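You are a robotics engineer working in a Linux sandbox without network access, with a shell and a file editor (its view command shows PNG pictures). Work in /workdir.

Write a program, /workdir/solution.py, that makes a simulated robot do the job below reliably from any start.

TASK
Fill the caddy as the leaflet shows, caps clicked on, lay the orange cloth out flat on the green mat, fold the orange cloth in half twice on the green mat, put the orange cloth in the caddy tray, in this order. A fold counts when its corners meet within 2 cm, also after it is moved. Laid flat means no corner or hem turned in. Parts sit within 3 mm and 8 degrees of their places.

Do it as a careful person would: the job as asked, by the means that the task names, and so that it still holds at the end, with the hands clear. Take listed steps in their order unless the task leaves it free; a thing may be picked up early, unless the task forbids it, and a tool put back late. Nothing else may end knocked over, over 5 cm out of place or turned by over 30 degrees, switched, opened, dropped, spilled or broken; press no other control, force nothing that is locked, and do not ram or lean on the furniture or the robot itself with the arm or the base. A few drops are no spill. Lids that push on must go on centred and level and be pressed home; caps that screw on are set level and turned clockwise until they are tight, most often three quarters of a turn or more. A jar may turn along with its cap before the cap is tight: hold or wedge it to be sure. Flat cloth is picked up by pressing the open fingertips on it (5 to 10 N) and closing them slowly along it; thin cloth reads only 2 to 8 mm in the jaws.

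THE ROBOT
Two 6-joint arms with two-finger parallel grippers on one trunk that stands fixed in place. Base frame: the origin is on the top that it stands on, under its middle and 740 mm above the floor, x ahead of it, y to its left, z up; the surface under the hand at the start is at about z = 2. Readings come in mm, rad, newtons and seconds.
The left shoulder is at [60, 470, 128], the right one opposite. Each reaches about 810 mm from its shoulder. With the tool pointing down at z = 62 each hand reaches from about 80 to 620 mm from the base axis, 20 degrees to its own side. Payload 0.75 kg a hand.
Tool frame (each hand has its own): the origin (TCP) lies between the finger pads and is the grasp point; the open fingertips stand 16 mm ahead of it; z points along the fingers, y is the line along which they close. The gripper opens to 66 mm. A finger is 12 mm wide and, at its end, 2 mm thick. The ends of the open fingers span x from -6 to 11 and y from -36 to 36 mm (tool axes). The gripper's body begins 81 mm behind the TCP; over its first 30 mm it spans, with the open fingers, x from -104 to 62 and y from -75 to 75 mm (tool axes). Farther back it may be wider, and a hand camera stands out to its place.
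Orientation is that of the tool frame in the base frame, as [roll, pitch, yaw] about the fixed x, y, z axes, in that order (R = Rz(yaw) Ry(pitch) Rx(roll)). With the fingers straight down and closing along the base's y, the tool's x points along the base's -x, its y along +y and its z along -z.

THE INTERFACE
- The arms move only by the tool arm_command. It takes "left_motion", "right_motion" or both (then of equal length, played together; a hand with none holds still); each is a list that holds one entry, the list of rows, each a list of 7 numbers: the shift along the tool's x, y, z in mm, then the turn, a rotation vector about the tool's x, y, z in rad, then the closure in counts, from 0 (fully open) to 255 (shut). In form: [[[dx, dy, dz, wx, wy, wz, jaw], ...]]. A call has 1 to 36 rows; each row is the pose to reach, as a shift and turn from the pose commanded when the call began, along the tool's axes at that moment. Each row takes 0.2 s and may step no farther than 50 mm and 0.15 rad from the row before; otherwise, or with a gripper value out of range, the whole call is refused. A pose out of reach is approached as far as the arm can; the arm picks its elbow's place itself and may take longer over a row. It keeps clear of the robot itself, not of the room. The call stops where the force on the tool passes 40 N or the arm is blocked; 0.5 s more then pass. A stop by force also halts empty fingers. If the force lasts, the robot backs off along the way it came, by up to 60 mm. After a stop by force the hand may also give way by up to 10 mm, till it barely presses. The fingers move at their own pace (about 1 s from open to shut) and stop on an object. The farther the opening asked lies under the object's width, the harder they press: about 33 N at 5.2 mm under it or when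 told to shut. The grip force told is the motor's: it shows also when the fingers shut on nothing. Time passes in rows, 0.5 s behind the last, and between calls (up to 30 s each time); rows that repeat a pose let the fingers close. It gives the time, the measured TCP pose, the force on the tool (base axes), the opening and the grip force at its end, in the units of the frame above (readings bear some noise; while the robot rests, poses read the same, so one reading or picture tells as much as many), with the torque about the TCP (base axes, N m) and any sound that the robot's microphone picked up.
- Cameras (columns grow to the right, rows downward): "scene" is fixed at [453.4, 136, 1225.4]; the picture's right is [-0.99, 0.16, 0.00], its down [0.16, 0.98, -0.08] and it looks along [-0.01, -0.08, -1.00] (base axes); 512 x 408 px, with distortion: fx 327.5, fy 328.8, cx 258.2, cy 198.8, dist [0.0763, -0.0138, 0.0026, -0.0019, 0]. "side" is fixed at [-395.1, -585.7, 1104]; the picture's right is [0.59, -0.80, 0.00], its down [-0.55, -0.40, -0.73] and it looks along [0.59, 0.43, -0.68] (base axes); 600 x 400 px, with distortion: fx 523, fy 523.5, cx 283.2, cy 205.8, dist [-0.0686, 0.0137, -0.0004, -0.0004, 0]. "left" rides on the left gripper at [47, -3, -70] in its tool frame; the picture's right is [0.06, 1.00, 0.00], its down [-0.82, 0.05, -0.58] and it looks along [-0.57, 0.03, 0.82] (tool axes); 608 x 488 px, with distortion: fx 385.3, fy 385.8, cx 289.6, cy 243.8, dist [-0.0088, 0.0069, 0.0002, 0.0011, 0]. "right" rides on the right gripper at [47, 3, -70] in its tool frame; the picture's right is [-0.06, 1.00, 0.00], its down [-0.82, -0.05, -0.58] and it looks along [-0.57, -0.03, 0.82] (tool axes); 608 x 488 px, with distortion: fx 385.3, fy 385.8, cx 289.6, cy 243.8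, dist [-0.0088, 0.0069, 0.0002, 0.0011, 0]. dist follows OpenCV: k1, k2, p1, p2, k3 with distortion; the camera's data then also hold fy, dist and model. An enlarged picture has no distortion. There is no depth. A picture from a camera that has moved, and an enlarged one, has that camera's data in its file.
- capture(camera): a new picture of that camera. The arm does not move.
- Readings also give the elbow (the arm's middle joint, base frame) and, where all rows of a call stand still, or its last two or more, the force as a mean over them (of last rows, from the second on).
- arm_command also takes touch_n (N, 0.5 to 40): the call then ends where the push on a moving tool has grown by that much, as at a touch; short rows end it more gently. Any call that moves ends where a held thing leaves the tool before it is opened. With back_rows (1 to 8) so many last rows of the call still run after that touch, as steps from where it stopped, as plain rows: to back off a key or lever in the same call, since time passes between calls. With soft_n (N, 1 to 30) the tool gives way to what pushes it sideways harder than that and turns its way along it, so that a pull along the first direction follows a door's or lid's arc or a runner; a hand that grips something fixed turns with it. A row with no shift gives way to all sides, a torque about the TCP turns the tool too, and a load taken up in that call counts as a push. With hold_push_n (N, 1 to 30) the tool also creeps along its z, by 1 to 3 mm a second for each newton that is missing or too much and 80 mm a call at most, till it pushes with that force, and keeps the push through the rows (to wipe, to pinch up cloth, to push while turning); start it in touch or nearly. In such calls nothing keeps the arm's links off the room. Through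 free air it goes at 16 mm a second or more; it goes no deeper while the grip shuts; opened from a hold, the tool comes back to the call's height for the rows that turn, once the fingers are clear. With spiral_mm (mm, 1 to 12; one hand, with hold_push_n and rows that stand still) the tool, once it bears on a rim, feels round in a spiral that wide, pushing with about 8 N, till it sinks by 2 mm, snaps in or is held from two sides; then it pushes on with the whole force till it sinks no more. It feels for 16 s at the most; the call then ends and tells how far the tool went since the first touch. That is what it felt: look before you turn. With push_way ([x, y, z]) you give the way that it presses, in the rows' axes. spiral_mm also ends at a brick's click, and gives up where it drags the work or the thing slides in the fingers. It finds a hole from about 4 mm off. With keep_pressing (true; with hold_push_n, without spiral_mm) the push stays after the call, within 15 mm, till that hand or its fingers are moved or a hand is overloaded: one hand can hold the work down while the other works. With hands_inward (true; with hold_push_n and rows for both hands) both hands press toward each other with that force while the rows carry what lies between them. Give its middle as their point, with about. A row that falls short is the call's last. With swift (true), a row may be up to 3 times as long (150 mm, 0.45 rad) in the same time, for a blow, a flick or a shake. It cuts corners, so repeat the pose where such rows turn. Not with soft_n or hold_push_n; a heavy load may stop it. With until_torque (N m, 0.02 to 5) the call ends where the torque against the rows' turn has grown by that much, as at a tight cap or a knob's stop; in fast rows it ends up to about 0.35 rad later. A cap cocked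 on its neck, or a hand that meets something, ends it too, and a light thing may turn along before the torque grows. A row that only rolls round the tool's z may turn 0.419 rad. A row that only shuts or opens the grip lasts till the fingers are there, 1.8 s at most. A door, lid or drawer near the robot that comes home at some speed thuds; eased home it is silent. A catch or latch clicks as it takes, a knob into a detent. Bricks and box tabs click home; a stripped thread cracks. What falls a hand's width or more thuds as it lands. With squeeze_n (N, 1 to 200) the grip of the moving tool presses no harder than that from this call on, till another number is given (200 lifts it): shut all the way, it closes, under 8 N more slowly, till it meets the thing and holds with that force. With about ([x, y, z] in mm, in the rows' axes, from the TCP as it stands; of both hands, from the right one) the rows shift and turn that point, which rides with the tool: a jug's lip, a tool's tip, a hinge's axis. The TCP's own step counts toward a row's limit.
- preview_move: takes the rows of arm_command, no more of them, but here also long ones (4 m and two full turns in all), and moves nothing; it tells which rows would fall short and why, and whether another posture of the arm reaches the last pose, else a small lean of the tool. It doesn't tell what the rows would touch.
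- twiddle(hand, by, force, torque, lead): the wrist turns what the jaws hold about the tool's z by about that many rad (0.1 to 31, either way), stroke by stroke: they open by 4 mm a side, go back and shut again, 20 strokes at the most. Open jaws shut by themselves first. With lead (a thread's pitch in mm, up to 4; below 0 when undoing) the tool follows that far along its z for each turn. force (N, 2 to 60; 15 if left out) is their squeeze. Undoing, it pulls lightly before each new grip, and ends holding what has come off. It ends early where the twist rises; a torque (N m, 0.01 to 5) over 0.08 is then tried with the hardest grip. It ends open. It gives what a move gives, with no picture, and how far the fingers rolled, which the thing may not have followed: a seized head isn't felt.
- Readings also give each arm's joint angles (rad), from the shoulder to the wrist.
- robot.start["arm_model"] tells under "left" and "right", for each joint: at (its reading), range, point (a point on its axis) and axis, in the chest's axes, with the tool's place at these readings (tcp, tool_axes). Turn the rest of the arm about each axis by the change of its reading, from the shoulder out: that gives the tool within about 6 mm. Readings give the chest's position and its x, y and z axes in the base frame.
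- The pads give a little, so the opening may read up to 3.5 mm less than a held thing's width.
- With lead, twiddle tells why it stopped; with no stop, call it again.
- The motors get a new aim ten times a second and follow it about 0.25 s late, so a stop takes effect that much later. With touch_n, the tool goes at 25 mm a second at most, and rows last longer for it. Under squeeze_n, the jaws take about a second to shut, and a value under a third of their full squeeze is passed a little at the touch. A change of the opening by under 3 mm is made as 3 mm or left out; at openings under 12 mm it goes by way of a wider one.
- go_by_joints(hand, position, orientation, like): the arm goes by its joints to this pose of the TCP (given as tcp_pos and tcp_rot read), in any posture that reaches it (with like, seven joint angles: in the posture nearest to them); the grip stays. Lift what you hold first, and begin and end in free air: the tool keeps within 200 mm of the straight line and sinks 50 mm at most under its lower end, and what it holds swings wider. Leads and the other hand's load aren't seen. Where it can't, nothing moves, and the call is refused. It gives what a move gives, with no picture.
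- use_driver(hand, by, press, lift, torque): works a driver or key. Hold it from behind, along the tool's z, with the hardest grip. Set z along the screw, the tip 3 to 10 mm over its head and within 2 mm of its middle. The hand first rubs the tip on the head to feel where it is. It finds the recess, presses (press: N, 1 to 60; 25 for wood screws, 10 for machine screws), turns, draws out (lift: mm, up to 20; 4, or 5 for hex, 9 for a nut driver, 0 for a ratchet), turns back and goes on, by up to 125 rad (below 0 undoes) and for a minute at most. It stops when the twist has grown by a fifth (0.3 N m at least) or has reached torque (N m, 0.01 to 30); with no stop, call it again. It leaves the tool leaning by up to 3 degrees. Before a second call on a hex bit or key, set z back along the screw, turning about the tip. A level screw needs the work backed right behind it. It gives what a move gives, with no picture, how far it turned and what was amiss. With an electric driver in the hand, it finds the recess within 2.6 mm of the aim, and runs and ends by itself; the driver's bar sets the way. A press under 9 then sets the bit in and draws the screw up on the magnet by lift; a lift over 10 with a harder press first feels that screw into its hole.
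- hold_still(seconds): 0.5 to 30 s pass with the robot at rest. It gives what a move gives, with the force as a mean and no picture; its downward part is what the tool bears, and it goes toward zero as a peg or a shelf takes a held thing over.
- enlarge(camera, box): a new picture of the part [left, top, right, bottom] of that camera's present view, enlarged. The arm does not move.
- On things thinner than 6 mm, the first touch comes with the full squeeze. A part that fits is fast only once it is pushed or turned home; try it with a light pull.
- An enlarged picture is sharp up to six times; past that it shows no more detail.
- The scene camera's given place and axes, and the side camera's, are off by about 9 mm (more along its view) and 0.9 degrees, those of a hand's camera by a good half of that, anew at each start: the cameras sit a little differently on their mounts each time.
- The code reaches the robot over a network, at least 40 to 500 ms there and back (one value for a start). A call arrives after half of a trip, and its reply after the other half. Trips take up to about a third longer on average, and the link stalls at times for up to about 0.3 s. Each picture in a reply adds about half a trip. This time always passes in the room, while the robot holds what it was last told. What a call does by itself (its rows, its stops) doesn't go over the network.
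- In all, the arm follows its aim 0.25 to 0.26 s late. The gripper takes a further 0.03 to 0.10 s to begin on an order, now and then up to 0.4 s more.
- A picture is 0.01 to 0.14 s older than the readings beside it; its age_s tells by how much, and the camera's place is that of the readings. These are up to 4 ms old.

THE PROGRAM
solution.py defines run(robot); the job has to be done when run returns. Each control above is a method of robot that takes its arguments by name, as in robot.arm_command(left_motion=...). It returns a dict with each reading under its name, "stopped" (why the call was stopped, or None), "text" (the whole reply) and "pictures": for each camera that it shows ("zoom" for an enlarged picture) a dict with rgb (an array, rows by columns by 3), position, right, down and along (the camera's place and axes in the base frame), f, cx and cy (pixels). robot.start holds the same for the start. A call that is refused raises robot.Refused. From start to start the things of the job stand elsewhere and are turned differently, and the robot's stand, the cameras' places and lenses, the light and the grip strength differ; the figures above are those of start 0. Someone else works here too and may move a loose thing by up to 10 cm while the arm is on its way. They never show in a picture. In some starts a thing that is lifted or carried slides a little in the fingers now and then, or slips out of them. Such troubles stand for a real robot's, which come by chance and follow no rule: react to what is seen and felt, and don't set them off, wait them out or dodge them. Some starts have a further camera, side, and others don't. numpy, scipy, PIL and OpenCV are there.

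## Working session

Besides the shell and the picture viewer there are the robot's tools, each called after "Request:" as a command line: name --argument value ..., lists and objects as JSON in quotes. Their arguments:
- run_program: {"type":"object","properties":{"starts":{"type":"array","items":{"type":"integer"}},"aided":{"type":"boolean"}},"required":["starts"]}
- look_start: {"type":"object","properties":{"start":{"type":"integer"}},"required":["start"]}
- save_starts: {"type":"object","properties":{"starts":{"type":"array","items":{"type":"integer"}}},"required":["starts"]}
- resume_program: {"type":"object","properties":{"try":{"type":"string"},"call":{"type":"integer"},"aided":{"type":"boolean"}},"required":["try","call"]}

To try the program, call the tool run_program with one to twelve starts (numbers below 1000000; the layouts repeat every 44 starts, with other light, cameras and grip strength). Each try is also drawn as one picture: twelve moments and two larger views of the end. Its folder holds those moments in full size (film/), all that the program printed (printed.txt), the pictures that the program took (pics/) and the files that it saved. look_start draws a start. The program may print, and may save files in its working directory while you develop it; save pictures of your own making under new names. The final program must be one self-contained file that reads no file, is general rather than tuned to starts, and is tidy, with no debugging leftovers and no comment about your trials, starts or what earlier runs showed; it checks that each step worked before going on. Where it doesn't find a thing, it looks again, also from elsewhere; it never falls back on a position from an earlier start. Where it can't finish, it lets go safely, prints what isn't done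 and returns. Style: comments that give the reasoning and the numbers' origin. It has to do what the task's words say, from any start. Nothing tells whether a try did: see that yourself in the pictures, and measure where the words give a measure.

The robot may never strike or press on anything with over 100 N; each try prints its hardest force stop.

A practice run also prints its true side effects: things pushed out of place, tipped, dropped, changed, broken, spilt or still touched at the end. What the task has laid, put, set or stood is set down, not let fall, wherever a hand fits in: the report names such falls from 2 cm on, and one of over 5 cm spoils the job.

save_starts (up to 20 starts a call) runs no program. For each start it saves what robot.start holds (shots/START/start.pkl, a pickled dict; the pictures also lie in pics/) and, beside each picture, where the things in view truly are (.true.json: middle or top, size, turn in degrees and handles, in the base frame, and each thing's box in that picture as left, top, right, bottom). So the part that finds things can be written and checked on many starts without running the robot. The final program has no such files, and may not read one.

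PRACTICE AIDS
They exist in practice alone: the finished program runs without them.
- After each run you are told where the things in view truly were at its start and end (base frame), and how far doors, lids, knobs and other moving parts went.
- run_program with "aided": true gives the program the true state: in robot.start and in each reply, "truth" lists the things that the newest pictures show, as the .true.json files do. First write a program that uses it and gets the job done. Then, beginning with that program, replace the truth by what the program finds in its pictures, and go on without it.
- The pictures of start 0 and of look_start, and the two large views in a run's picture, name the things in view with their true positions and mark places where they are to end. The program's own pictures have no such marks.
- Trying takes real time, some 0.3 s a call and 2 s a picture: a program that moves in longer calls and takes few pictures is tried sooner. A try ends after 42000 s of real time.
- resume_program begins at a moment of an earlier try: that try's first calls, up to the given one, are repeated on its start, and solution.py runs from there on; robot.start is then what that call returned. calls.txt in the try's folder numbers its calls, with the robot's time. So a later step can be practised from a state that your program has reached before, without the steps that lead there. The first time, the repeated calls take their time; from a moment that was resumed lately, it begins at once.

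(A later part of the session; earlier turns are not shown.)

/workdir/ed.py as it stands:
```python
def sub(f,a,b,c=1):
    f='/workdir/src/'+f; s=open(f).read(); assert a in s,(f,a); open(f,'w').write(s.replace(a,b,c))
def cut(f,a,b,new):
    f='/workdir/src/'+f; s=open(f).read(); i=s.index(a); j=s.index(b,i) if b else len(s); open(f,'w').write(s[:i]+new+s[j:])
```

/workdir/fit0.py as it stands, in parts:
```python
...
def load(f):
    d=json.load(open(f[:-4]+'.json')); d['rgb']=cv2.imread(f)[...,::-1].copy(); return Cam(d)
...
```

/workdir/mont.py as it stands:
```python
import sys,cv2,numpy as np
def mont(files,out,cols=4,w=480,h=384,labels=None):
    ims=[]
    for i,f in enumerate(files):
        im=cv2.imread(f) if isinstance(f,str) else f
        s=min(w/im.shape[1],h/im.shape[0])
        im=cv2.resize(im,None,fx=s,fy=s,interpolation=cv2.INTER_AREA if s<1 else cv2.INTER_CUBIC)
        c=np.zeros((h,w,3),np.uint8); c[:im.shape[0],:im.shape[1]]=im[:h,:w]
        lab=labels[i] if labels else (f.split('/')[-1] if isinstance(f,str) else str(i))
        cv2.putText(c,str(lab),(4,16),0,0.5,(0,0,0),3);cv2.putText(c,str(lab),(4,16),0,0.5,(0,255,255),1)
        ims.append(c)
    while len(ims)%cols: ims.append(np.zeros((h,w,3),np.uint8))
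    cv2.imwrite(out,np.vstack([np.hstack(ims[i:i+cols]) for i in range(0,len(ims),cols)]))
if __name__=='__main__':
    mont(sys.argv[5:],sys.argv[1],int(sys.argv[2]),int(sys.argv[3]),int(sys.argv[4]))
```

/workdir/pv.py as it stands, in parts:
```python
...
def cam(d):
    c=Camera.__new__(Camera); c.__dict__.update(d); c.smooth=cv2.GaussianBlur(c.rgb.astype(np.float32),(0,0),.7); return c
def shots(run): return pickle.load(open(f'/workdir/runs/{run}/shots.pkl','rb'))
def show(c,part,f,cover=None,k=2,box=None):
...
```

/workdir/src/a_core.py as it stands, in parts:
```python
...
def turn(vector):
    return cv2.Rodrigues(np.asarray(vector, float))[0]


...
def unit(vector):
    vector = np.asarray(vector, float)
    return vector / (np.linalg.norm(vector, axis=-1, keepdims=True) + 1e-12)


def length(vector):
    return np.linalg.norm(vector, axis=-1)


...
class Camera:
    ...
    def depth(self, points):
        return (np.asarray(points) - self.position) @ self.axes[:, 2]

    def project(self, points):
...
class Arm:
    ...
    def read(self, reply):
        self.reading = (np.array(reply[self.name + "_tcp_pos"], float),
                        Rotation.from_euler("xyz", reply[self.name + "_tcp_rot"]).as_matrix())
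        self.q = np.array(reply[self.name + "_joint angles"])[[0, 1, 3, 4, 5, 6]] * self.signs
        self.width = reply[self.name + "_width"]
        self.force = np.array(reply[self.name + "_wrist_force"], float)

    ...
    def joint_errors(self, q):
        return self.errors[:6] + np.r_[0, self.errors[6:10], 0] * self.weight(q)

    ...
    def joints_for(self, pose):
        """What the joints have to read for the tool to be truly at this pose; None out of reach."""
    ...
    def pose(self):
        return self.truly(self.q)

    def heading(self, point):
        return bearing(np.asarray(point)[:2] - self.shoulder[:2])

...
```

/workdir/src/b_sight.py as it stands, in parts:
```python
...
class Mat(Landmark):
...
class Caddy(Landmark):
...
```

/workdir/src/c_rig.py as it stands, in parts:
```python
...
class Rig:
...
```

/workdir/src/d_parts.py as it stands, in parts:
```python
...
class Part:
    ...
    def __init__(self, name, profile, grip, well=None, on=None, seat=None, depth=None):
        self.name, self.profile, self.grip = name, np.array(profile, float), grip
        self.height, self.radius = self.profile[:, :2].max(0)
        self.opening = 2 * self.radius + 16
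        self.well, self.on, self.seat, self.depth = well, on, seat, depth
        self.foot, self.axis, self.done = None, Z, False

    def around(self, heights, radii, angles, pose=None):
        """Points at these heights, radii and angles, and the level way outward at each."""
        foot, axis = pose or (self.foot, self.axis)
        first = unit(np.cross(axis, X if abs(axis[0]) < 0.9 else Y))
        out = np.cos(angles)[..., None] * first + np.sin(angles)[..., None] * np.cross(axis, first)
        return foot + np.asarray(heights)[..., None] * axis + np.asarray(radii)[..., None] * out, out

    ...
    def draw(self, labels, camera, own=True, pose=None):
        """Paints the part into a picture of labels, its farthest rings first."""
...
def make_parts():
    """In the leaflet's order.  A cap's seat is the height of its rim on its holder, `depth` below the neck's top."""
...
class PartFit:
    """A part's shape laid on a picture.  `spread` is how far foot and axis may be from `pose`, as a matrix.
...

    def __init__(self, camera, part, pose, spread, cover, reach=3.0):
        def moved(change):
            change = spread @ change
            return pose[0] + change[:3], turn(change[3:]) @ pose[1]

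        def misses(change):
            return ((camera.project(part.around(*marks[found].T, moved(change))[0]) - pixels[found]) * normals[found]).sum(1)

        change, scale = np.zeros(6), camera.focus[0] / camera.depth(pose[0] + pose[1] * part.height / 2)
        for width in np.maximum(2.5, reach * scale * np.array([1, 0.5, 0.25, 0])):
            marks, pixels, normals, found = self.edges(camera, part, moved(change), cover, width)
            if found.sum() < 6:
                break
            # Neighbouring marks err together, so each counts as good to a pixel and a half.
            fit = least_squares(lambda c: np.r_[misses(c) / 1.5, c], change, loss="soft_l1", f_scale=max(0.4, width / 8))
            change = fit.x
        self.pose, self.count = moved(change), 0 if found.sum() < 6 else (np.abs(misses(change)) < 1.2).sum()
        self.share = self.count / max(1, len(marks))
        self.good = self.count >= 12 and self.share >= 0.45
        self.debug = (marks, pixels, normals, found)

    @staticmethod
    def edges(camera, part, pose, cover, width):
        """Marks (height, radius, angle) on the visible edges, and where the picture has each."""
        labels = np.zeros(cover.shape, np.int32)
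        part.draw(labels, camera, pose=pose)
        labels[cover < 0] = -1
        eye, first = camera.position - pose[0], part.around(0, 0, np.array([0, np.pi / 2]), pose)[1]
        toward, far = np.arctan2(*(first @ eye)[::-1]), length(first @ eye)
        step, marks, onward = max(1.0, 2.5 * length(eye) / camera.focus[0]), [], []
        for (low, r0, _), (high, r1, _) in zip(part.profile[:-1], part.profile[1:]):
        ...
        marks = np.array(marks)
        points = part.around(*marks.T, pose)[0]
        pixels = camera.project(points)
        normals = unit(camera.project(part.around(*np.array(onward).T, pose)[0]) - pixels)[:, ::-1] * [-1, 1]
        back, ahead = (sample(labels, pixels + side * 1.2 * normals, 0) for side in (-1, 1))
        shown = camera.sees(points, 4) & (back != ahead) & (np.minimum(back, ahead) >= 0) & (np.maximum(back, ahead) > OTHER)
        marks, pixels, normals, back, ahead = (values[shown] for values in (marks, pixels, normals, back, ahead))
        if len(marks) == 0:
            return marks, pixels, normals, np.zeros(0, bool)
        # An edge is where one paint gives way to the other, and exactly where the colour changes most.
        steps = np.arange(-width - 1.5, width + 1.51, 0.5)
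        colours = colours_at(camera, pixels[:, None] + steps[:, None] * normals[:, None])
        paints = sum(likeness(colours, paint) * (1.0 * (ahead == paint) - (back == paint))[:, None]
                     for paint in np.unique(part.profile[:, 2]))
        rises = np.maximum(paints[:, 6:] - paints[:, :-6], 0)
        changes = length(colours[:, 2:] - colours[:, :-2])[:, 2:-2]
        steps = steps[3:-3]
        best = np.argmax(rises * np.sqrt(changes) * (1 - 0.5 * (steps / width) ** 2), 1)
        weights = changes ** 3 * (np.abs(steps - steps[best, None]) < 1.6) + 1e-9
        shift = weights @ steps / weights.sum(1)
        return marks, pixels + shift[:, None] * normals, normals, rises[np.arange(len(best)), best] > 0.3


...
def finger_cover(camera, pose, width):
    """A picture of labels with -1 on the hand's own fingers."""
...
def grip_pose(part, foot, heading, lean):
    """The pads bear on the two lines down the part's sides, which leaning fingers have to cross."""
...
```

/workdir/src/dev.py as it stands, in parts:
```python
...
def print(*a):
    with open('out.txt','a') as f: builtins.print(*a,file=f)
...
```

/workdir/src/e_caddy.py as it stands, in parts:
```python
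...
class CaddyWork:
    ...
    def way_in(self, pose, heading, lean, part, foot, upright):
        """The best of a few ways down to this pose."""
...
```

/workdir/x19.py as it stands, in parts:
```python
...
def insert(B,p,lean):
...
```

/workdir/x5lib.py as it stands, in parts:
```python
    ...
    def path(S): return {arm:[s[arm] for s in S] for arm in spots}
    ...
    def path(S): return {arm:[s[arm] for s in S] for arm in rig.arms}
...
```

```bash
cd /workdir; cat > t11.py <<'E'
from pv import *
import glob,sys
def spots():
    for d in sorted(glob.glob('runs/03[2-9]_start*/shots.pkl')+glob.glob('runs/0[4-9]*_start*/shots.pkl')):
        run=d.split('/')[1]
        for x in shots(run):
            if x['tag']=='spot': yield run,x
def setup(x):
    P={p.name:p for p in make_parts()}; p=P[x['part']]; c=cam(x['cam']); cv=finger_cover(c,x['pose'],x['width'])
    if x['load']: P[x['load']].draw(cv,c,False,(x['pose'][0]+x['pose'][1]@x['hold'][0],x['pose'][1]@x['hold'][1]))
    return c,p,cv
if __name__=='__main__':
  ims=[]
  for run,x in spots():
    c,p,cv=setup(x); tr=x['truth'][p.name][0]; lean=np.arccos(-x['pose'][1][2,2]); o=[]
    for S in ([4,4,.6,.004,.004,0],[4,4,1.5,0,0,0]):
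        f=PartFit(c,p,(x['guess'][p.name],Z),np.diag(S),cv,4); o.append((f.pose[0]+(f.pose[1]-Z)*p.height*.8-tr,f))
    if max(length(e-[.4,.9,-.5]) for e,_ in o)>2.2:
        print(run[1:],x['n'],p.name[:4],'L' if x['load'] else '','lean %.2f'%lean,'guess',(x['guess'][p.name]-tr).round(1),*[f"{e.round(1)} t{np.degrees(length(f.pose[1][:2])):.0f} {f.count}/{f.share:.2f}" for e,f in o]); ims.append(show(c,p,o[1][1],cv,2,True))
  mont(ims[:10],'v/m.png',5,340,380)
E
python3 t11.py 2>&1 | head -30
```

```text
32_start29 200 purp  lean 0.65 guess [0.6 0.8 0.8] [-0.2  0.6  1.3] t0 37/0.21 [-1.9  0.1  2. ] t0 38/0.22
32_start29 202 purp  lean 0.66 guess [2.9 2.2 0.7] [2.9 2.2 0.7] t0 0/0.00 [2.9 2.2 0.7] t0 0/0.00
32_start29 221 purp  lean 0.67 guess [ 1.3  0.  -0.1] [-0.4  0.1  1.8] t0 88/0.48 [-0.9 -0.2  2.3] t0 87/0.48
32_start29 224 purp  lean 0.65 guess [-0.4  0.1  1.4] [-0.8 -0.1  1.5] t0 81/0.47 [-0.9 -0.2  1.6] t0 84/0.48
32_start29 226 purp  lean 0.65 guess [-0.8 -0.1  1.4] [-1.   0.2  1.3] t0 88/0.51 [-1.   0.2  1.3] t0 85/0.50
32_start29 228 purp  lean 0.65 guess [-1.   0.2  1.3] [-0.7  0.1  1.3] t0 84/0.49 [-0.8 -0.   1.4] t0 85/0.49
32_start29 246 purp  lean 0.01 guess [ 0.8  0.2 -0.2] [ 2.5 -0.7 -0.5] t6 136/0.72 [ 1.2  0.4 -0. ] t0 142/0.78
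32_start29 248 purp  lean 0.00 guess [ 1.9 -0.2 -0.5] [ 2.4 -0.6 -0.4] t6 134/0.71 [ 1.2  0.3 -0.2] t0 143/0.79
32_start29 281 blac  lean 0.92 guess [ 0.1  0.7 -0. ] [ 2.6 -0.8 -0.8] t0 100/1.00 [ 2.8 -0.9 -0.8] t0 101/1.00
32_start29 284 blac  lean 0.93 guess [ 2.4 -0.6 -0.7] [ 3.2 -1.3 -0.5] t2 64/0.67 [ 2.7 -1.  -0.2] t0 68/0.68
32_start29 286 blac  lean 0.93 guess [ 2.6 -1.  -0.5] [ 2.9 -1.1 -0.5] t0 70/0.72 [ 1.8 -0.4  0. ] t0 73/0.74
32_start29 288 blac  lean 0.93 guess [ 2.4 -0.8 -0.4] [ 2.7 -0.9 -0.3] t2 67/0.70 [ 2.2 -0.6  0.1] t0 72/0.74
34_start29 207 purp  lean 0.56 guess [ 1.6  0.4 -0.1] [-0.1  0.3  2. ] t0 107/0.54 [-0.3  0.2  2.1] t0 108/0.54
34_start29 210 purp  lean 0.56 guess [-0.1  0.3  1.4] [-0.2  0.   1.6] t0 92/0.48 [-0.3 -0.   1.7] t0 92/0.48
34_start29 213 purp  lean 0.56 guess [-0.2  0.   1.4] [-0.1  0.3  1.5] t0 87/0.48 [-0.1  0.2  1.6] t0 87/0.49
34_start29 216 purp  lean 0.56 guess [-0.1  0.3  1.4] [-0.4  0.2  1.5] t0 95/0.50 [-0.4  0.2  1.5] t0 94/0.49
34_start29 234 purp  lean 0.00 guess [ 0.8 -0.  -0. ] [ 2.4 -1.2 -0.4] t6 136/0.70 [ 1.1 -0.2 -0.1] t0 136/0.74
34_start29 240 purp  lean 0.00 guess [ 1.2  0.  -0.2] [ 2.3 -0.9 -0.3] t5 140/0.75 [ 1.1 -0.1  0.2] t0 142/0.79
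34_start29 270 blac  lean 0.93 guess [ 0.3  0.9 -0. ] [ 3.  -0.5 -0.5] t0 96/1.00 [ 3.3 -0.6 -0.6] t0 93/1.00
34_start29 273 blac  lean 0.93 guess [ 3.  -0.5 -0.5] [ 3.1 -0.5  0.2] t2 68/0.71 [ 3.1 -0.5  0.3] t0 64/0.68
34_start29 276 blac  lean 0.92 guess [ 2.8 -0.4  0.2] [ 3.3 -1.   0.3] t2 66/0.70 [ 3.2 -1.   0.5] t0 66/0.69
34_start29 279 blac  lean 0.93 guess [ 3.  -0.9  0.3] [ 3.3 -0.6  0.4] t1 67/0.70 [ 3.5 -0.7  0.4] t0 71/0.74
34_start29 294 blac  lean 0.01 guess [ 3.8 -0.5  0. ] [ 1.9 -1.2 -4.8] t0 77/0.81 [ 2.3 -1.5 -6.2] t0 75/0.82
34_start29 326 brus  lean 0.30 guess [ 2.4  0.2 -0. ] [ 2.2  0.2 -1.8] t0 152/0.80 [ 2.6  0.1 -2.4] t0 147/0.78
34_start4 127 teal  lean 1.05 guess [ 0.6  0.8 -0.5] [ 4.8 -1.8 -4. ] t0 71/0.57 [ 4.9 -1.8 -4. ] t0 66/0.55
```

View /workdir/v/m.png

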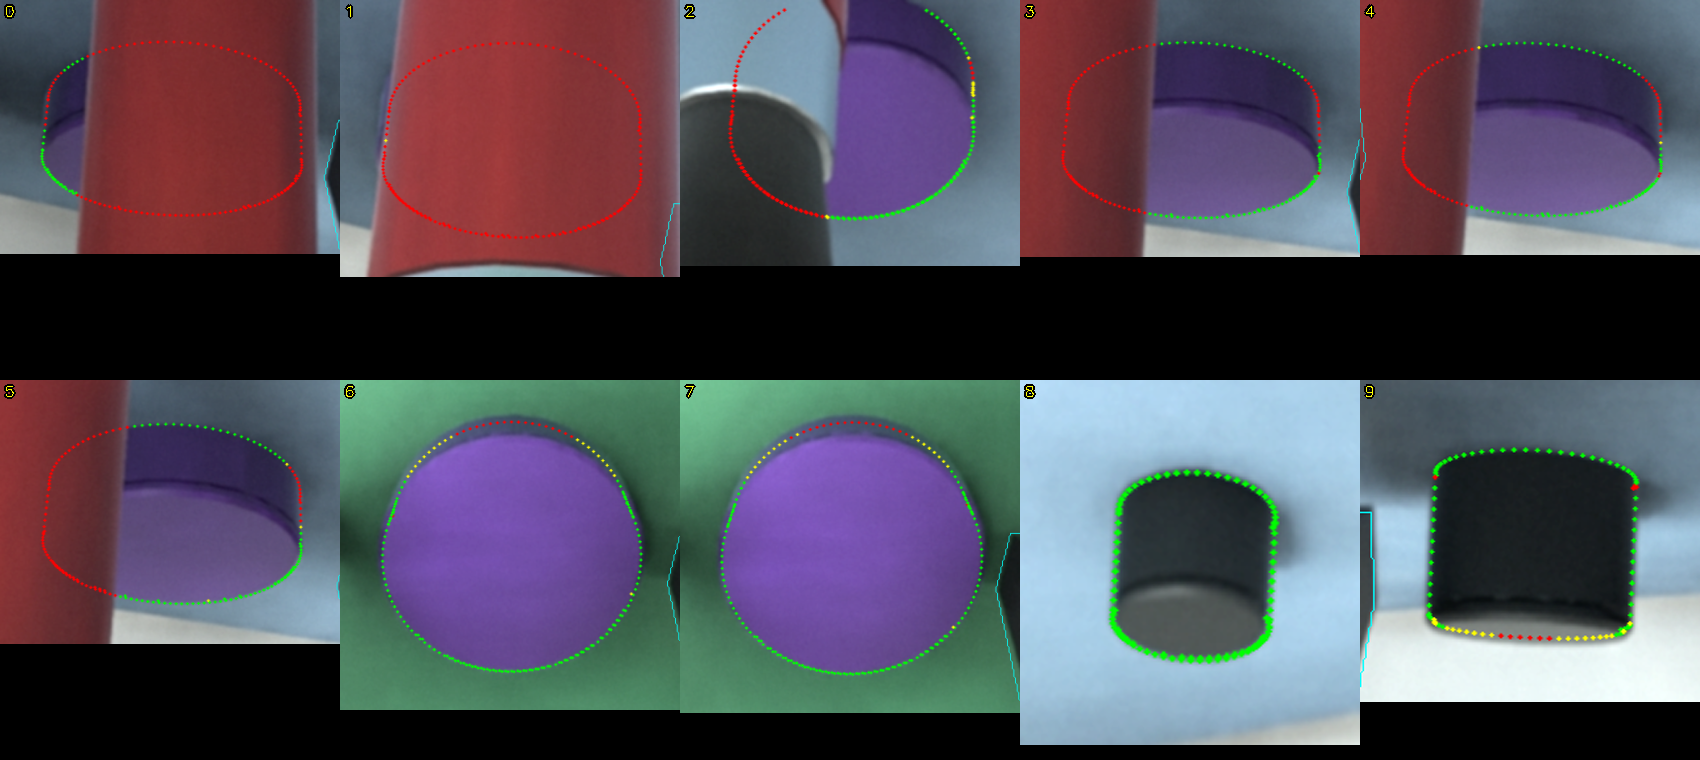

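```bash
cd /workdir; cat ed.py; cat > /tmp/p.py <<'E'
from ed import *
cut('d_parts.py','''    def __init__(self, camera, part, pose, spread, cover, reach=3.0):''','''    @staticmethod
    def edges(''','''    def __init__(self, camera, part, pose, spread, cover, reach=3.0):
        def moved(change):
            change = spread @ change[:6]
            return pose[0] + change[:3], turn(change[3:]) @ pose[1]

        def misses(change):
            # Blur and gloss swell or shrink the whole outline by up to half a pixel: the last unknown.
            off = camera.project(part.around(*marks[found].T, moved(change))[0]) - pixels[found]
            return (off * normals[found]).sum(1) + 0.4 * change[6] * outward[found]

        def costs(change):
            # Neighbouring marks err together, so each counts as good to two pixels; far ones count less.
            values = misses(change)
            return np.r_[values / 2 / (1 + (values / max(0.6, width / 5)) ** 2) ** 0.25, change]

        change, scale = np.zeros(7), camera.focus[0] / camera.depth(pose[0] + pose[1] * part.height / 2)
        for width in np.maximum(2.5, reach * scale * np.array([1, 0.5, 0.25, 0])):
            marks, pixels, normals, outward, found = self.edges(camera, part, moved(change), cover, width)
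            if found.sum() < 6:
                break
            change = least_squares(costs, change).x
        self.pose, self.count = moved(change), 0 if found.sum() < 6 else (np.abs(misses(change)) < 1.2).sum()
        self.share = self.count / max(1, len(marks))
        self.good = self.count >= 12 and self.share >= 0.45
        self.debug = (marks, pixels, normals, found); self.swell = change[6]

''')
sub('d_parts.py','return marks, pixels, normals, np.zeros(0, bool)','return marks, pixels, normals, back, np.zeros(0, bool)')
sub('d_parts.py','return marks, pixels + shift[:, None] * normals, normals, rises[np.arange(len(best)), best] > 0.3','''outward = 1 * (ahead == 0) - (back == 0)
        return marks, pixels + shift[:, None] * normals, normals, outward, rises[np.arange(len(best)), best] > 0.3''')
E
python3 - <<'E'
exec(open('/tmp/p.py').read().replace("from ed import *","import sys; sys.path.insert(0,'/workdir'); from ed import *"))
E
sed -n 72,104p src/d_parts.py; head -12 off.py
```

```text
def sub(f,a,b,c=1):
    f='/workdir/src/'+f; s=open(f).read(); assert a in s,(f,a); open(f,'w').write(s.replace(a,b,c))
def cut(f,a,b,new):
    f='/workdir/src/'+f; s=open(f).read(); i=s.index(a); j=s.index(b,i) if b else len(s); open(f,'w').write(s[:i]+new+s[j:])
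    spray = Part("spray", [(0, 15.2, WHITE), (50.3, 15.4, TEAL), (56.8, 15.3, WHITE), (61.3, 15.2, WHITE),
                           (67.8, 10.2, UNSURE), (77.6, 10.1, UNSURE), (77.6, 6, UNSURE), (90, 6, UNSURE),
                           (90, 0, 0)], 36, well=1)
    pot = Part("putty pot", [(0, 19.25, WHITE), (28.3, 19.35, PURPLE), (32.2, 19.3, WHITE), (35, 19.25, WHITE),
                             (35.5, 16.3, WHITE), (41.5, 16.3, WHITE), (42, 14.55, BLUE), (42, 0, 0)], 24, well=2)
    tube = Part("swab tube", [(0, 8.9, YELLOW), (25.5, 9.2, WHITE), (49.6, 9.15, YELLOW), (62, 8.95, YELLOW),
                              (62, 7.2, YELLOW), (70, 7.2, YELLOW), (70, 6.5, UNSURE), (70, 0, 0)], 36, well=4)
    brush = Part("brush", [(0, 6.85, RED), (48.5, 6.85, OTHER), (58, 6.7, OTHER), (58, 5.8, BLACK), (72, 7.45, BLACK),
                           (78, 6, BLACK), (78, 0, 0)], 32, well=3)
    caps = [Part(name, [(0, radius, paint), (height - 0.6, radius, paint), (height, radius - 0.6, paint), (height, 0, 0)],
                 grip, None, *fit)
            for name, paint, radius, height, grip, *fit in (("teal cap", TEAL, 12.3, 25, 6, spray, 68.5, 11),
                                                            ("purple cap", PURPLE, 19, 9.8, 2.5, pot, 36, 5.5),
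                                                            ("black cap", BLACK, 9.45, 14, 3, tube, 62, 8))]
    return [spray, pot, tube, *caps, brush]


def colours_at(camera, pixels):
    return np.stack([sample(camera.smooth[..., k], pixels) for k in range(3)], -1)


class PartFit:
    """A part's shape laid on a picture.  `spread` is how far foot and axis may be from `pose`, as a matrix.

    `cover` labels the picture with -1 wherever something else is in front of the part.
    """

    def __init__(self, camera, part, pose, spread, cover, reach=3.0):
        def moved(change):
            change = spread @ change[:6]
            return pose[0] + change[:3], turn(change[3:]) @ pose[1]

        def misses(change):
# offline helpers
import pickle,glob,sys,time,json,os
exec(''.join(open(f).read() for f in sorted(glob.glob('/workdir/src/[a-z]_*.py'))))
np.set_printoptions(suppress=True,linewidth=200,precision=1)
def pic(f):
    d=json.load(open(f[:-4]+'.json')); d['rgb']=cv2.imread(f)[...,::-1].copy(); return d
class Fake:
    def __init__(s,run):
        st=int(run.split('start')[1]); s.start=pickle.load(open(f'/workdir/shots/{st%44}/start.pkl','rb')); s.log=pickle.load(open(run+'/log.pkl','rb'))
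        s.files=[f for f in sorted(glob.glob(run+'/pics/*.png')) if not os.path.basename(f).startswith('000_')]
        T=json.load(open(f'/workdir/shots/{st%44}/pics/000_scene.true.json')); T=T['things'] if isinstance(T,dict) else T
        s.my=[t for t in T if t['name']=='green mat'][0]['top'][1]
```

```bash
cd /workdir; cat > t12.py <<'E'
from t11 import *
R={}
for run,x in spots():
    if run.startswith('032_start29') and x['n']<230 and x['part']=='purple cap': continue
    c,p,cv=setup(x); tr=x['truth'][p.name][0]+[.4,.9,-.3]
    f=PartFit(c,p,(x['guess'][p.name],Z),np.diag([4,4,1,0,0,0]),cv,4); los=unit(tr+p.height/2*Z-c.position); e=f.pose[0]-tr
    R.setdefault(p.name+(' holder' if x['load'] else ''),[]).append(np.r_[e@los,length(e-los*(e@los)),f.swell,f.share,length(e)])
for d in sorted(glob.glob('runs/03[2-9]_start*/shots.pkl')):
    run=d.split('/')[1]; seen=set()
    for x in shots(run):
        if x['tag']=='load' and (x['part'],round(x['pose'][0][2]/30)) not in seen and x['truth'][x['part']][1]<3:
            seen.add((x['part'],round(x['pose'][0][2]/30))); p={p.name:p for p in make_parts()}[x['part']]; c=cam(x['cam']); pl,ax=x['pose']
            S=np.zeros((6,6)); S[:3,:3]=ax*[1.5,.5,1.5]; S[3:,3:]=ax*[.01,.02,0]; tr=x['truth'][p.name][0]+[.4,.9,-.3]
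            f=PartFit(c,p,(pl+ax@x['hold'][0],ax@x['hold'][1]),S,np.zeros(c.rgb.shape[:2],int),3); los=unit(tr+p.height/2*Z-c.position); e=f.pose[0]-tr
            R.setdefault(p.name+' load',[]).append(np.r_[e@los,length(e-los*(e@los)),f.swell,f.share,length(e)])
np.set_printoptions(precision=2)
print('name n | los across swell share len')
for k in sorted(R): v=np.array(R[k]); print(f'{k:18}',len(v),v.mean(0),'sd',v[:,:3].std(0),'max',v[:,4].max().round(1),'minshare',v[:,3].min().round(2))
E
python3 t12.py 2>&1 | head -30
```

```text
name n | los across swell share len
black cap          22 [ 1.09  0.91 -0.13  0.77  1.52] sd [0.93 0.31 0.29] max 3.1 minshare 0.56
black cap load     7 [ 1.55  0.6  -0.07  0.54  1.88] sd [1.47 0.46 0.18] max 3.6 minshare 0.41
brush              4 [-0.4   1.   -0.87  0.72  1.27] sd [0.67 0.16 0.19] max 1.5 minshare 0.65
brush load         3 [-1.22  1.27 -0.62  0.85  1.83] sd [0.14 0.52 0.23] max 2.1 minshare 0.8
purple cap         18 [-0.63  0.81  0.2   0.74  1.11] sd [0.59 0.28 0.2 ] max 2.1 minshare 0.47
purple cap load    15 [-1.12  0.71  0.06  0.88  1.39] sd [0.47 0.34 0.2 ] max 2.2 minshare 0.69
putty pot          38 [0.25 0.81 0.1  0.87 0.94] sd [0.41 0.4  0.42] max 1.7 minshare 0.67
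putty pot holder   5 [0.63 0.41 0.07 0.89 0.77] sd [0.21 0.09 0.46] max 1.0 minshare 0.76
putty pot load     21 [-0.19  1.04  0.23  0.85  1.19] sd [0.61 0.63 0.33] max 2.9 minshare 0.61
spray              25 [-0.58  0.64 -0.18  0.92  0.88] sd [0.25 0.23 0.12] max 1.6 minshare 0.87
spray holder       8 [-0.25  0.56 -0.25  0.86  0.66] sd [0.29 0.14 0.18] max 1.0 minshare 0.77
spray load         19 [-0.71  0.53  0.07  0.93  0.93] sd [0.42 0.21 0.16] max 1.6 minshare 0.86
swab tube          22 [0.51 0.48 0.03 0.69 0.78] sd [0.41 0.2  0.38] max 1.3 minshare 0.6
swab tube holder   1 [-0.47  0.42  0.37  0.73  0.63] sd [0. 0. 0.] max 0.6 minshare 0.73
swab tube load     17 [0.62 0.67 0.22 0.7  1.13] sd [0.75 0.37 0.34] max 2.7 minshare 0.61
teal cap           20 [-0.04  0.52 -0.04  0.76  0.77] sd [0.89 0.3  0.24] max 3.9 minshare 0.56
teal cap load      16 [-0.88  0.49  0.09  0.69  1.04] sd [0.49 0.21 0.13] max 2.1 minshare 0.4
```

```bash
cd /workdir; python3 cl.py 034 29,4,16 -v | grep -E "SPR|PUT 0|SWA" | grep PUT# | sed 's/.*PUT#//' | cut -c1-150; python3 - <<'E'
import pickle,numpy as np
np.set_printoptions(suppress=True,linewidth=200,precision=1)
L=pickle.load(open('runs/034_start29/log.pkl','rb'))
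for a,b in ((52,62),(78,88)):
  for n in range(a,b):
    d=L[n]
    if d['call']=='arm_command':
        q=np.array(d['left_joint angles'])[[0,1,3,4,5,6]]*1000; print(n+1,len(d['kw']['left_motion'][0]),q,np.array(d['kw']['left_motion'][0][-1][:6])*[1,1,1,1000,1000,1000])
E
```

```text
56 w[.1,-.2] h1.0,2.4,2.6 h-.1,-.1,3.9 P[.4,-.6,-2.8]
81 w[.3,-.2] h.1,1.5,2.0 h1.9,-.3,5.1 h1.2,.4,3.8 h-.4,-.5,2.5 P[-.5,-.3,-3.6]
107 w[-.5,-.7] h.8,3.9,-.8 h-.6,-2.4,3.6 h-1.0,.9,3.1 h.5,.6,4.2 P[-.2,.2,-5.6]
54 w[.3,.1] h.5,-1.2,3.2 h.5,1.9,3.8 h.5,1.1,3.2 h.1,.7,3.7 P[.4,.1,-4.3]
102 w[-.3,-.0] h-2.3,-3.0,2.5 h.3,.2,4.4 P[.5,-.1,-5.4]
132 L[.2,-.0,-1.1|.4,.0] w[.6,-.2] h.6,.4,4.2 h.2,.1,3.6 P[.4,-.2,-4.5]
48 w[.2,.2] h-.8,-1.5,1.4 h.3,3.3,3.9 h-.6,1.0,4.0 h1.4,.8,3.1 P[.6,.3,-3.6]
74 w[.4,-.2] h3.0,-.4,3.1 h-.4,1.0,6.9 h-.6,.5,4.3 h.4,-1.2,2.7 P[.6,-1.2,-4.2]
108 w[-.4,-.4] h.4,.4,-.1 h-.9,.6,3.7 h-.5,.3,4.1 h-.1,-.2,4.6 P[.0,-.9,-4.3]
53 7 [ 300.  218. 1817.   54. 1091.  -40.] [ 2.3 -1.1 28.   0.  19.9 -4.3]
55 7 [ 286.  211. 1819.   54. 1093.  -54.] [-0.4  1.4 -1.9  1.5 -0.6  0.2]
57 7 [ 295.  213. 1815.   52. 1098.  -47.] [-0.3 -1.6  0.3 -1.8 -0.3  0.1]
59 7 [ 293.  218. 1812.   52. 1093.  -45.] [-0.4 -0.4  0.3  1.1  1.  -0. ]
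61 4 [ 295.  225. 1826.   54. 1070.  -45.] [ 0.2  0.5  7.6 -0.6  0.2 -1.1]
79 7 [ 414.  269. 1773.   77. 1025. -456.] [-0.4 -0.5 20.2  0.2  1.7 -5.2]
81 7 [ 414.  250. 1791.   79. 1023. -454.] [ 2.1 -1.8 -0.5 -1.5 -2.5 -0.1]
83 7 [ 419.  255. 1791.   75. 1019. -454.] [-0.3 -0.1  1.7  0.3  0.2 -0.2]
85 7 [ 415.  264. 1782.   84. 1021. -454.] [-0.3  0.1  0.5  0.6  0.6 -0.1]
87 4 [ 417.  274. 1796.   82.  997. -452.] [ 0.9  0.4  7.2 -0.9  0.5 -1.5]
```

```bash
cd /workdir; cat > t13.py <<'E'
from pv import *
import types
def load(run,call):
    st=pickle.load(open(f'runs/{run}/s{call:03d}.pkl','rb')); start=pickle.load(open(f'shots/{int(run.split("start")[1])%44}/start.pkl','rb'))
    rig=Rig(types.SimpleNamespace(start=start)); rig.caddy=Caddy(st['caddy']); rig.mat=Mat(st['mat'],rig.caddy)
    for a,d in zip(rig.arms,st['arms']): a.__dict__.update(d)
    return rig
if __name__=='__main__':
    np.set_printoptions(precision=2)
    rig=load('034_start4',127); B=CaddyWork(rig); a=rig.left; p=B.parts[3]; print(a.errors[:6],a.errors[6:13])
    for foot in ([656,-18,0],[660,-21,0],[665,-28,0]):
        foot=np.array(foot,float); print(foot)
        for lean in (.95,1.0,1.05,1.075):
            pose=grip_pose(p,foot,a.heading(foot),lean)
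            if pose is None: print(lean,None); continue
            q=a.joints_for(pose); w=q is not None and B.way_in(pose,a.heading(foot),lean,p,foot,False); print(lean,q,None if q is None else q+a.joint_errors(q),w and w.gap)
E
python3 t13.py 2>&1 | head -30; grep -h "PICK teal" runs/034_start4/out.txt; grep -E "TEA|teal" runs/034_start4/out.txt | head -3 | cut -c1-200
```

```text
[ 0.   -0.   -0.01 -0.   -0.03  0.05] [-0.    0.01 -0.02 -0.01 -0.45 -0.4  -1.95]
[656. -18.   0.]
0.95 None None False
1.0 None None False
1.05 [-0.69  1.12  0.7   0.01  0.31 -0.05] [-0.69  1.12  0.69  0.    0.28  0.  ] 9.000000000000004
1.075 None
[660. -21.   0.]
0.95 None None False
1.0 None None False
1.05 [-0.69  1.16  0.63  0.01  0.34 -0.05] [-0.68  1.16  0.62  0.    0.32  0.  ] 9.000000000000004
1.075 None
[665. -28.   0.]
0.95 None None False
1.0 None None False
1.05 None None False
1.075 None
#124 T=196.0 PICK TEAL CAP [663.5 -19.4  -0. ] lean 1.05 head -0.68 gap 9.0
   #127 t=201.1 spot teal cap moved [ 4.3  -2.57 -3.5 ] vs true [ 4.9 -1.8 -4. ] 0 71 0.57
#127 t=201.1 setback teal cap the left hand cannot reach [660. -16.  32.]
```

```bash
cd /workdir; python3 -c "
import pickle; s=pickle.load(open('shots/0/start.pkl','rb')); print(s['arm_model']['left']['range'],s['arm_model']['right']['range'])"; sed -n '/^class Sighting/,/^def calibrate/p' src/b_sight.py | head -75; sed -n '/^class Caddy/,/^class /p' src/b_sight.py | head -50
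```

```text
[[-3.05433, 3.05433], [-1.81514, 1.22173], [0.0, 0.0], [0.03491, 3.10669], [-3.05433, 3.05433], [-1.8326, 2.19911], [-3.05433, 3.05433]] [[-3.05433, 3.05433], [-1.81514, 1.22173], [0.0, 0.0], [0.03491, 3.10669], [-3.05433, 3.05433], [-1.8326, 2.19911], [-3.05433, 3.05433]]
class Sighting:
    """A picture laid on the landmarks' edges, and what that tells of the camera's pose and their places.

    The camera may be turned by `span` and shifted by `slack` from where it is thought to be.
    """

    def __init__(self, camera, landmarks, span, slack, covered=False):
        cues = cue_images(camera.rgb)
        hidden = grown(robot_mask(camera.rgb) | orange(camera.rgb) | covered, 5) | grown(foreign(camera.rgb), 3)
        own = [mark.edges(camera.position) for mark in landmarks]
        spread = np.r_[[slack] * 3, [span + 0.01] * 3, np.ravel([mark.spread for mark in landmarks])]

        def edges(change):
            return np.vstack([mark.world_edges(rows, mark.place + shift)
                              for mark, rows, shift in zip(landmarks, own, change[6:].reshape(-1, 3))])

        def misses(change):
            return ((camera.nudged(change).project(edges(change)[found, :3]) - pixels[found]) * normals[found]).sum(1)

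        change = np.zeros(len(spread))
        if span > 0.015:
            change[3:6] = best_turn(camera, cues, hidden, edges(change), span)
        for reach in (14, 10, 7, 4, 3) if span > 0.015 else (7, 4, 3):
            shown, found, pixels, normals = find_edges(camera.nudged(change), cues, hidden, edges(change), reach)
            # The weak pull toward what was expected settles whatever few edges leave open.
            change = least_squares(lambda c: np.r_[misses(c), c / spread], change, loss="soft_l1",
                                   f_scale=reach / 6, x_scale=spread).x
        found[found] = np.abs(misses(change)) < 1.0
        self.camera, self.change = camera.nudged(change), change
        self.places = np.ravel([mark.place for mark in landmarks]) + change[6:]
        self.count, self.share = found.sum(), found.sum() / max(1, shown.sum())
        self.good = self.count >= 50 and self.share >= 0.7
        self.debug = (edges(change), shown, found, pixels)
        if self.good:
            # The matches are boiled down to a few equations.  Neighbours err together, so each
            # counts as good to a pixel; and the arm's model fits any one pose to 0.3 mm and 1 mrad.
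            rows = np.linalg.qr(np.c_[slopes(misses, change, spread * 1e-3), misses(change)], mode="r")[:-1]
            wobble = rows[:, :6] * np.repeat([0.3, 0.001], 3)
            self.equations = np.linalg.solve(np.linalg.cholesky(np.eye(len(rows)) + wobble @ wobble.T), rows)


def find_tips(arm, pictures):
    """The open fingertips' corners in the picture; the brightest of several views hides the room."""
    image = np.max([cv2.GaussianBlur(rgb[..., 1].astype(np.float32), (0, 0), 0.8) for rgb in pictures], 0)
    lens = arm.lens.placed(*arm.mount)
    tips = []
    for corner, expected in zip(TIP_CORNERS, lens.project(TIP_CORNERS)):
        left, top = expected.round().astype(int) - 65
        window = image[top:top + 130, left:left + 130]
        dark, bright = np.percentile(window, [3, 70])
        labels = cv2.connectedComponents((window < dark + 0.4 * (bright - dark)).astype(np.uint8))[1]
        rows, columns = np.nonzero(labels == np.bincount(labels[-10:].ravel(), minlength=2)[1:].argmax() + 1)
        if len(rows) == 0:
            return None
        best = np.argmax(-np.sign(corner[1]) * columns - rows)
        tips.append([columns[best] + left, rows[best] + top])
    # The tips lie side by side and 66 mm apart, whatever the error of the mount.
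    apart = np.diff(lens.on_plane(tips, TIP_CORNERS[0, 2]), axis=0)[0]
    return np.array(tips, float) if abs(apart[0]) < 2 and abs(apart[1] - 66) < 12 else None


def calibrate(arms, landmarks, loose):
class Caddy(Landmark):
    def __init__(self, place):
        super().__init__(place)
        self.empty, self.stale = set(WELLS), False

    def well(self, number):
        return self.world(at_height(WELLS[number], CADDY_TOP))

    def edges(self, eye):
        eye = self.own(eye)
        # The side next to the mat is left out: the mat's far stronger edge would be taken for it.
        edges = self.outline(eye, CADDY_HALF, CADDY_TOP, LESS_SLATE)[:3]
        edges += [round_edge(at_height(WELLS[n], CADDY_TOP), WELLS[n][2], BRIGHTER) for n in sorted(self.empty)]
        # A rim of the tray shows only against its own wall, which lies in shade.
        edges += [straight_edge(first, last, out, BRIGHTER)
                  for first, last, out in sides(at_height(TRAY_MIDDLE, CADDY_TOP), np.full(2, TRAY_HALF), 6)
                  if (eye - first) @ out < -17]
        return np.vstack(edges)[:0 if self.stale else None]


def cue_images(rgb):
    """One image for each kind of edge, each rising outward across such an edge by about 0.3."""
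    r, g, b = np.moveaxis(cv2.GaussianBlur(rgb.astype(np.float32), (0, 0), 1.0), 2, 0)
    return np.array([(r + g + b) / 330, (b - g) / 60, (2 * g - r - b) / 60])


def edge_normals(camera, rows):
    pixels = camera.project(rows[:, :3])
    along = unit(camera.project(rows[:, :3] + 0.5 * rows[:, 3:6]) - pixels)
    normals = along[:, ::-1] * [-1, 1]
    outward = camera.project(rows[:, :3] + 0.5 * rows[:, 6:9]) - pixels
    return pixels, normals * np.sign((outward * normals).sum(1))[:, None]


def find_edges(camera, cues, hidden, rows, reach):
    """For each edge row the steepest rise of its cue within `reach` pixels across it."""
    pixels, normals = edge_normals(camera, rows)
    steps = np.arange(-reach - 1, reach + 1.01, 0.5)
    spots = pixels[:, None] + steps[:, None] * normals[:, None]
    profiles = np.choose(rows[:, 9:10].astype(int), [sample(cue, spots) for cue in cues])
    covered = sample(hidden.astype(np.uint8), spots, 0)[:, 1:-1] > 0
    rises, steps = (profiles[:, 2:] - profiles[:, :-2]) * ~covered, steps[1:-1]
    best = np.argmax(np.sqrt(np.maximum(rises, 0)) * (1 - 0.5 * (steps / reach) ** 2), 1).clip(1, len(steps) - 2)
    before, peak, after = (rises[np.arange(len(best)), best + k] for k in (-1, 0, 1))
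    shift = steps[best] + 0.5 * np.clip(0.5 * (before - after) / np.minimum(before - 2 * peak + after, -1e-6), -1, 1)
    shown = camera.sees(rows[:, :3]) & ~covered[:, len(steps) // 2]
    return shown, shown & (peak > 0.015) & (np.abs(shift) < reach - 0.5), pixels + shift[:, None] * normals, normals


def best_turn(camera, cues, hidden, rows, span):
```

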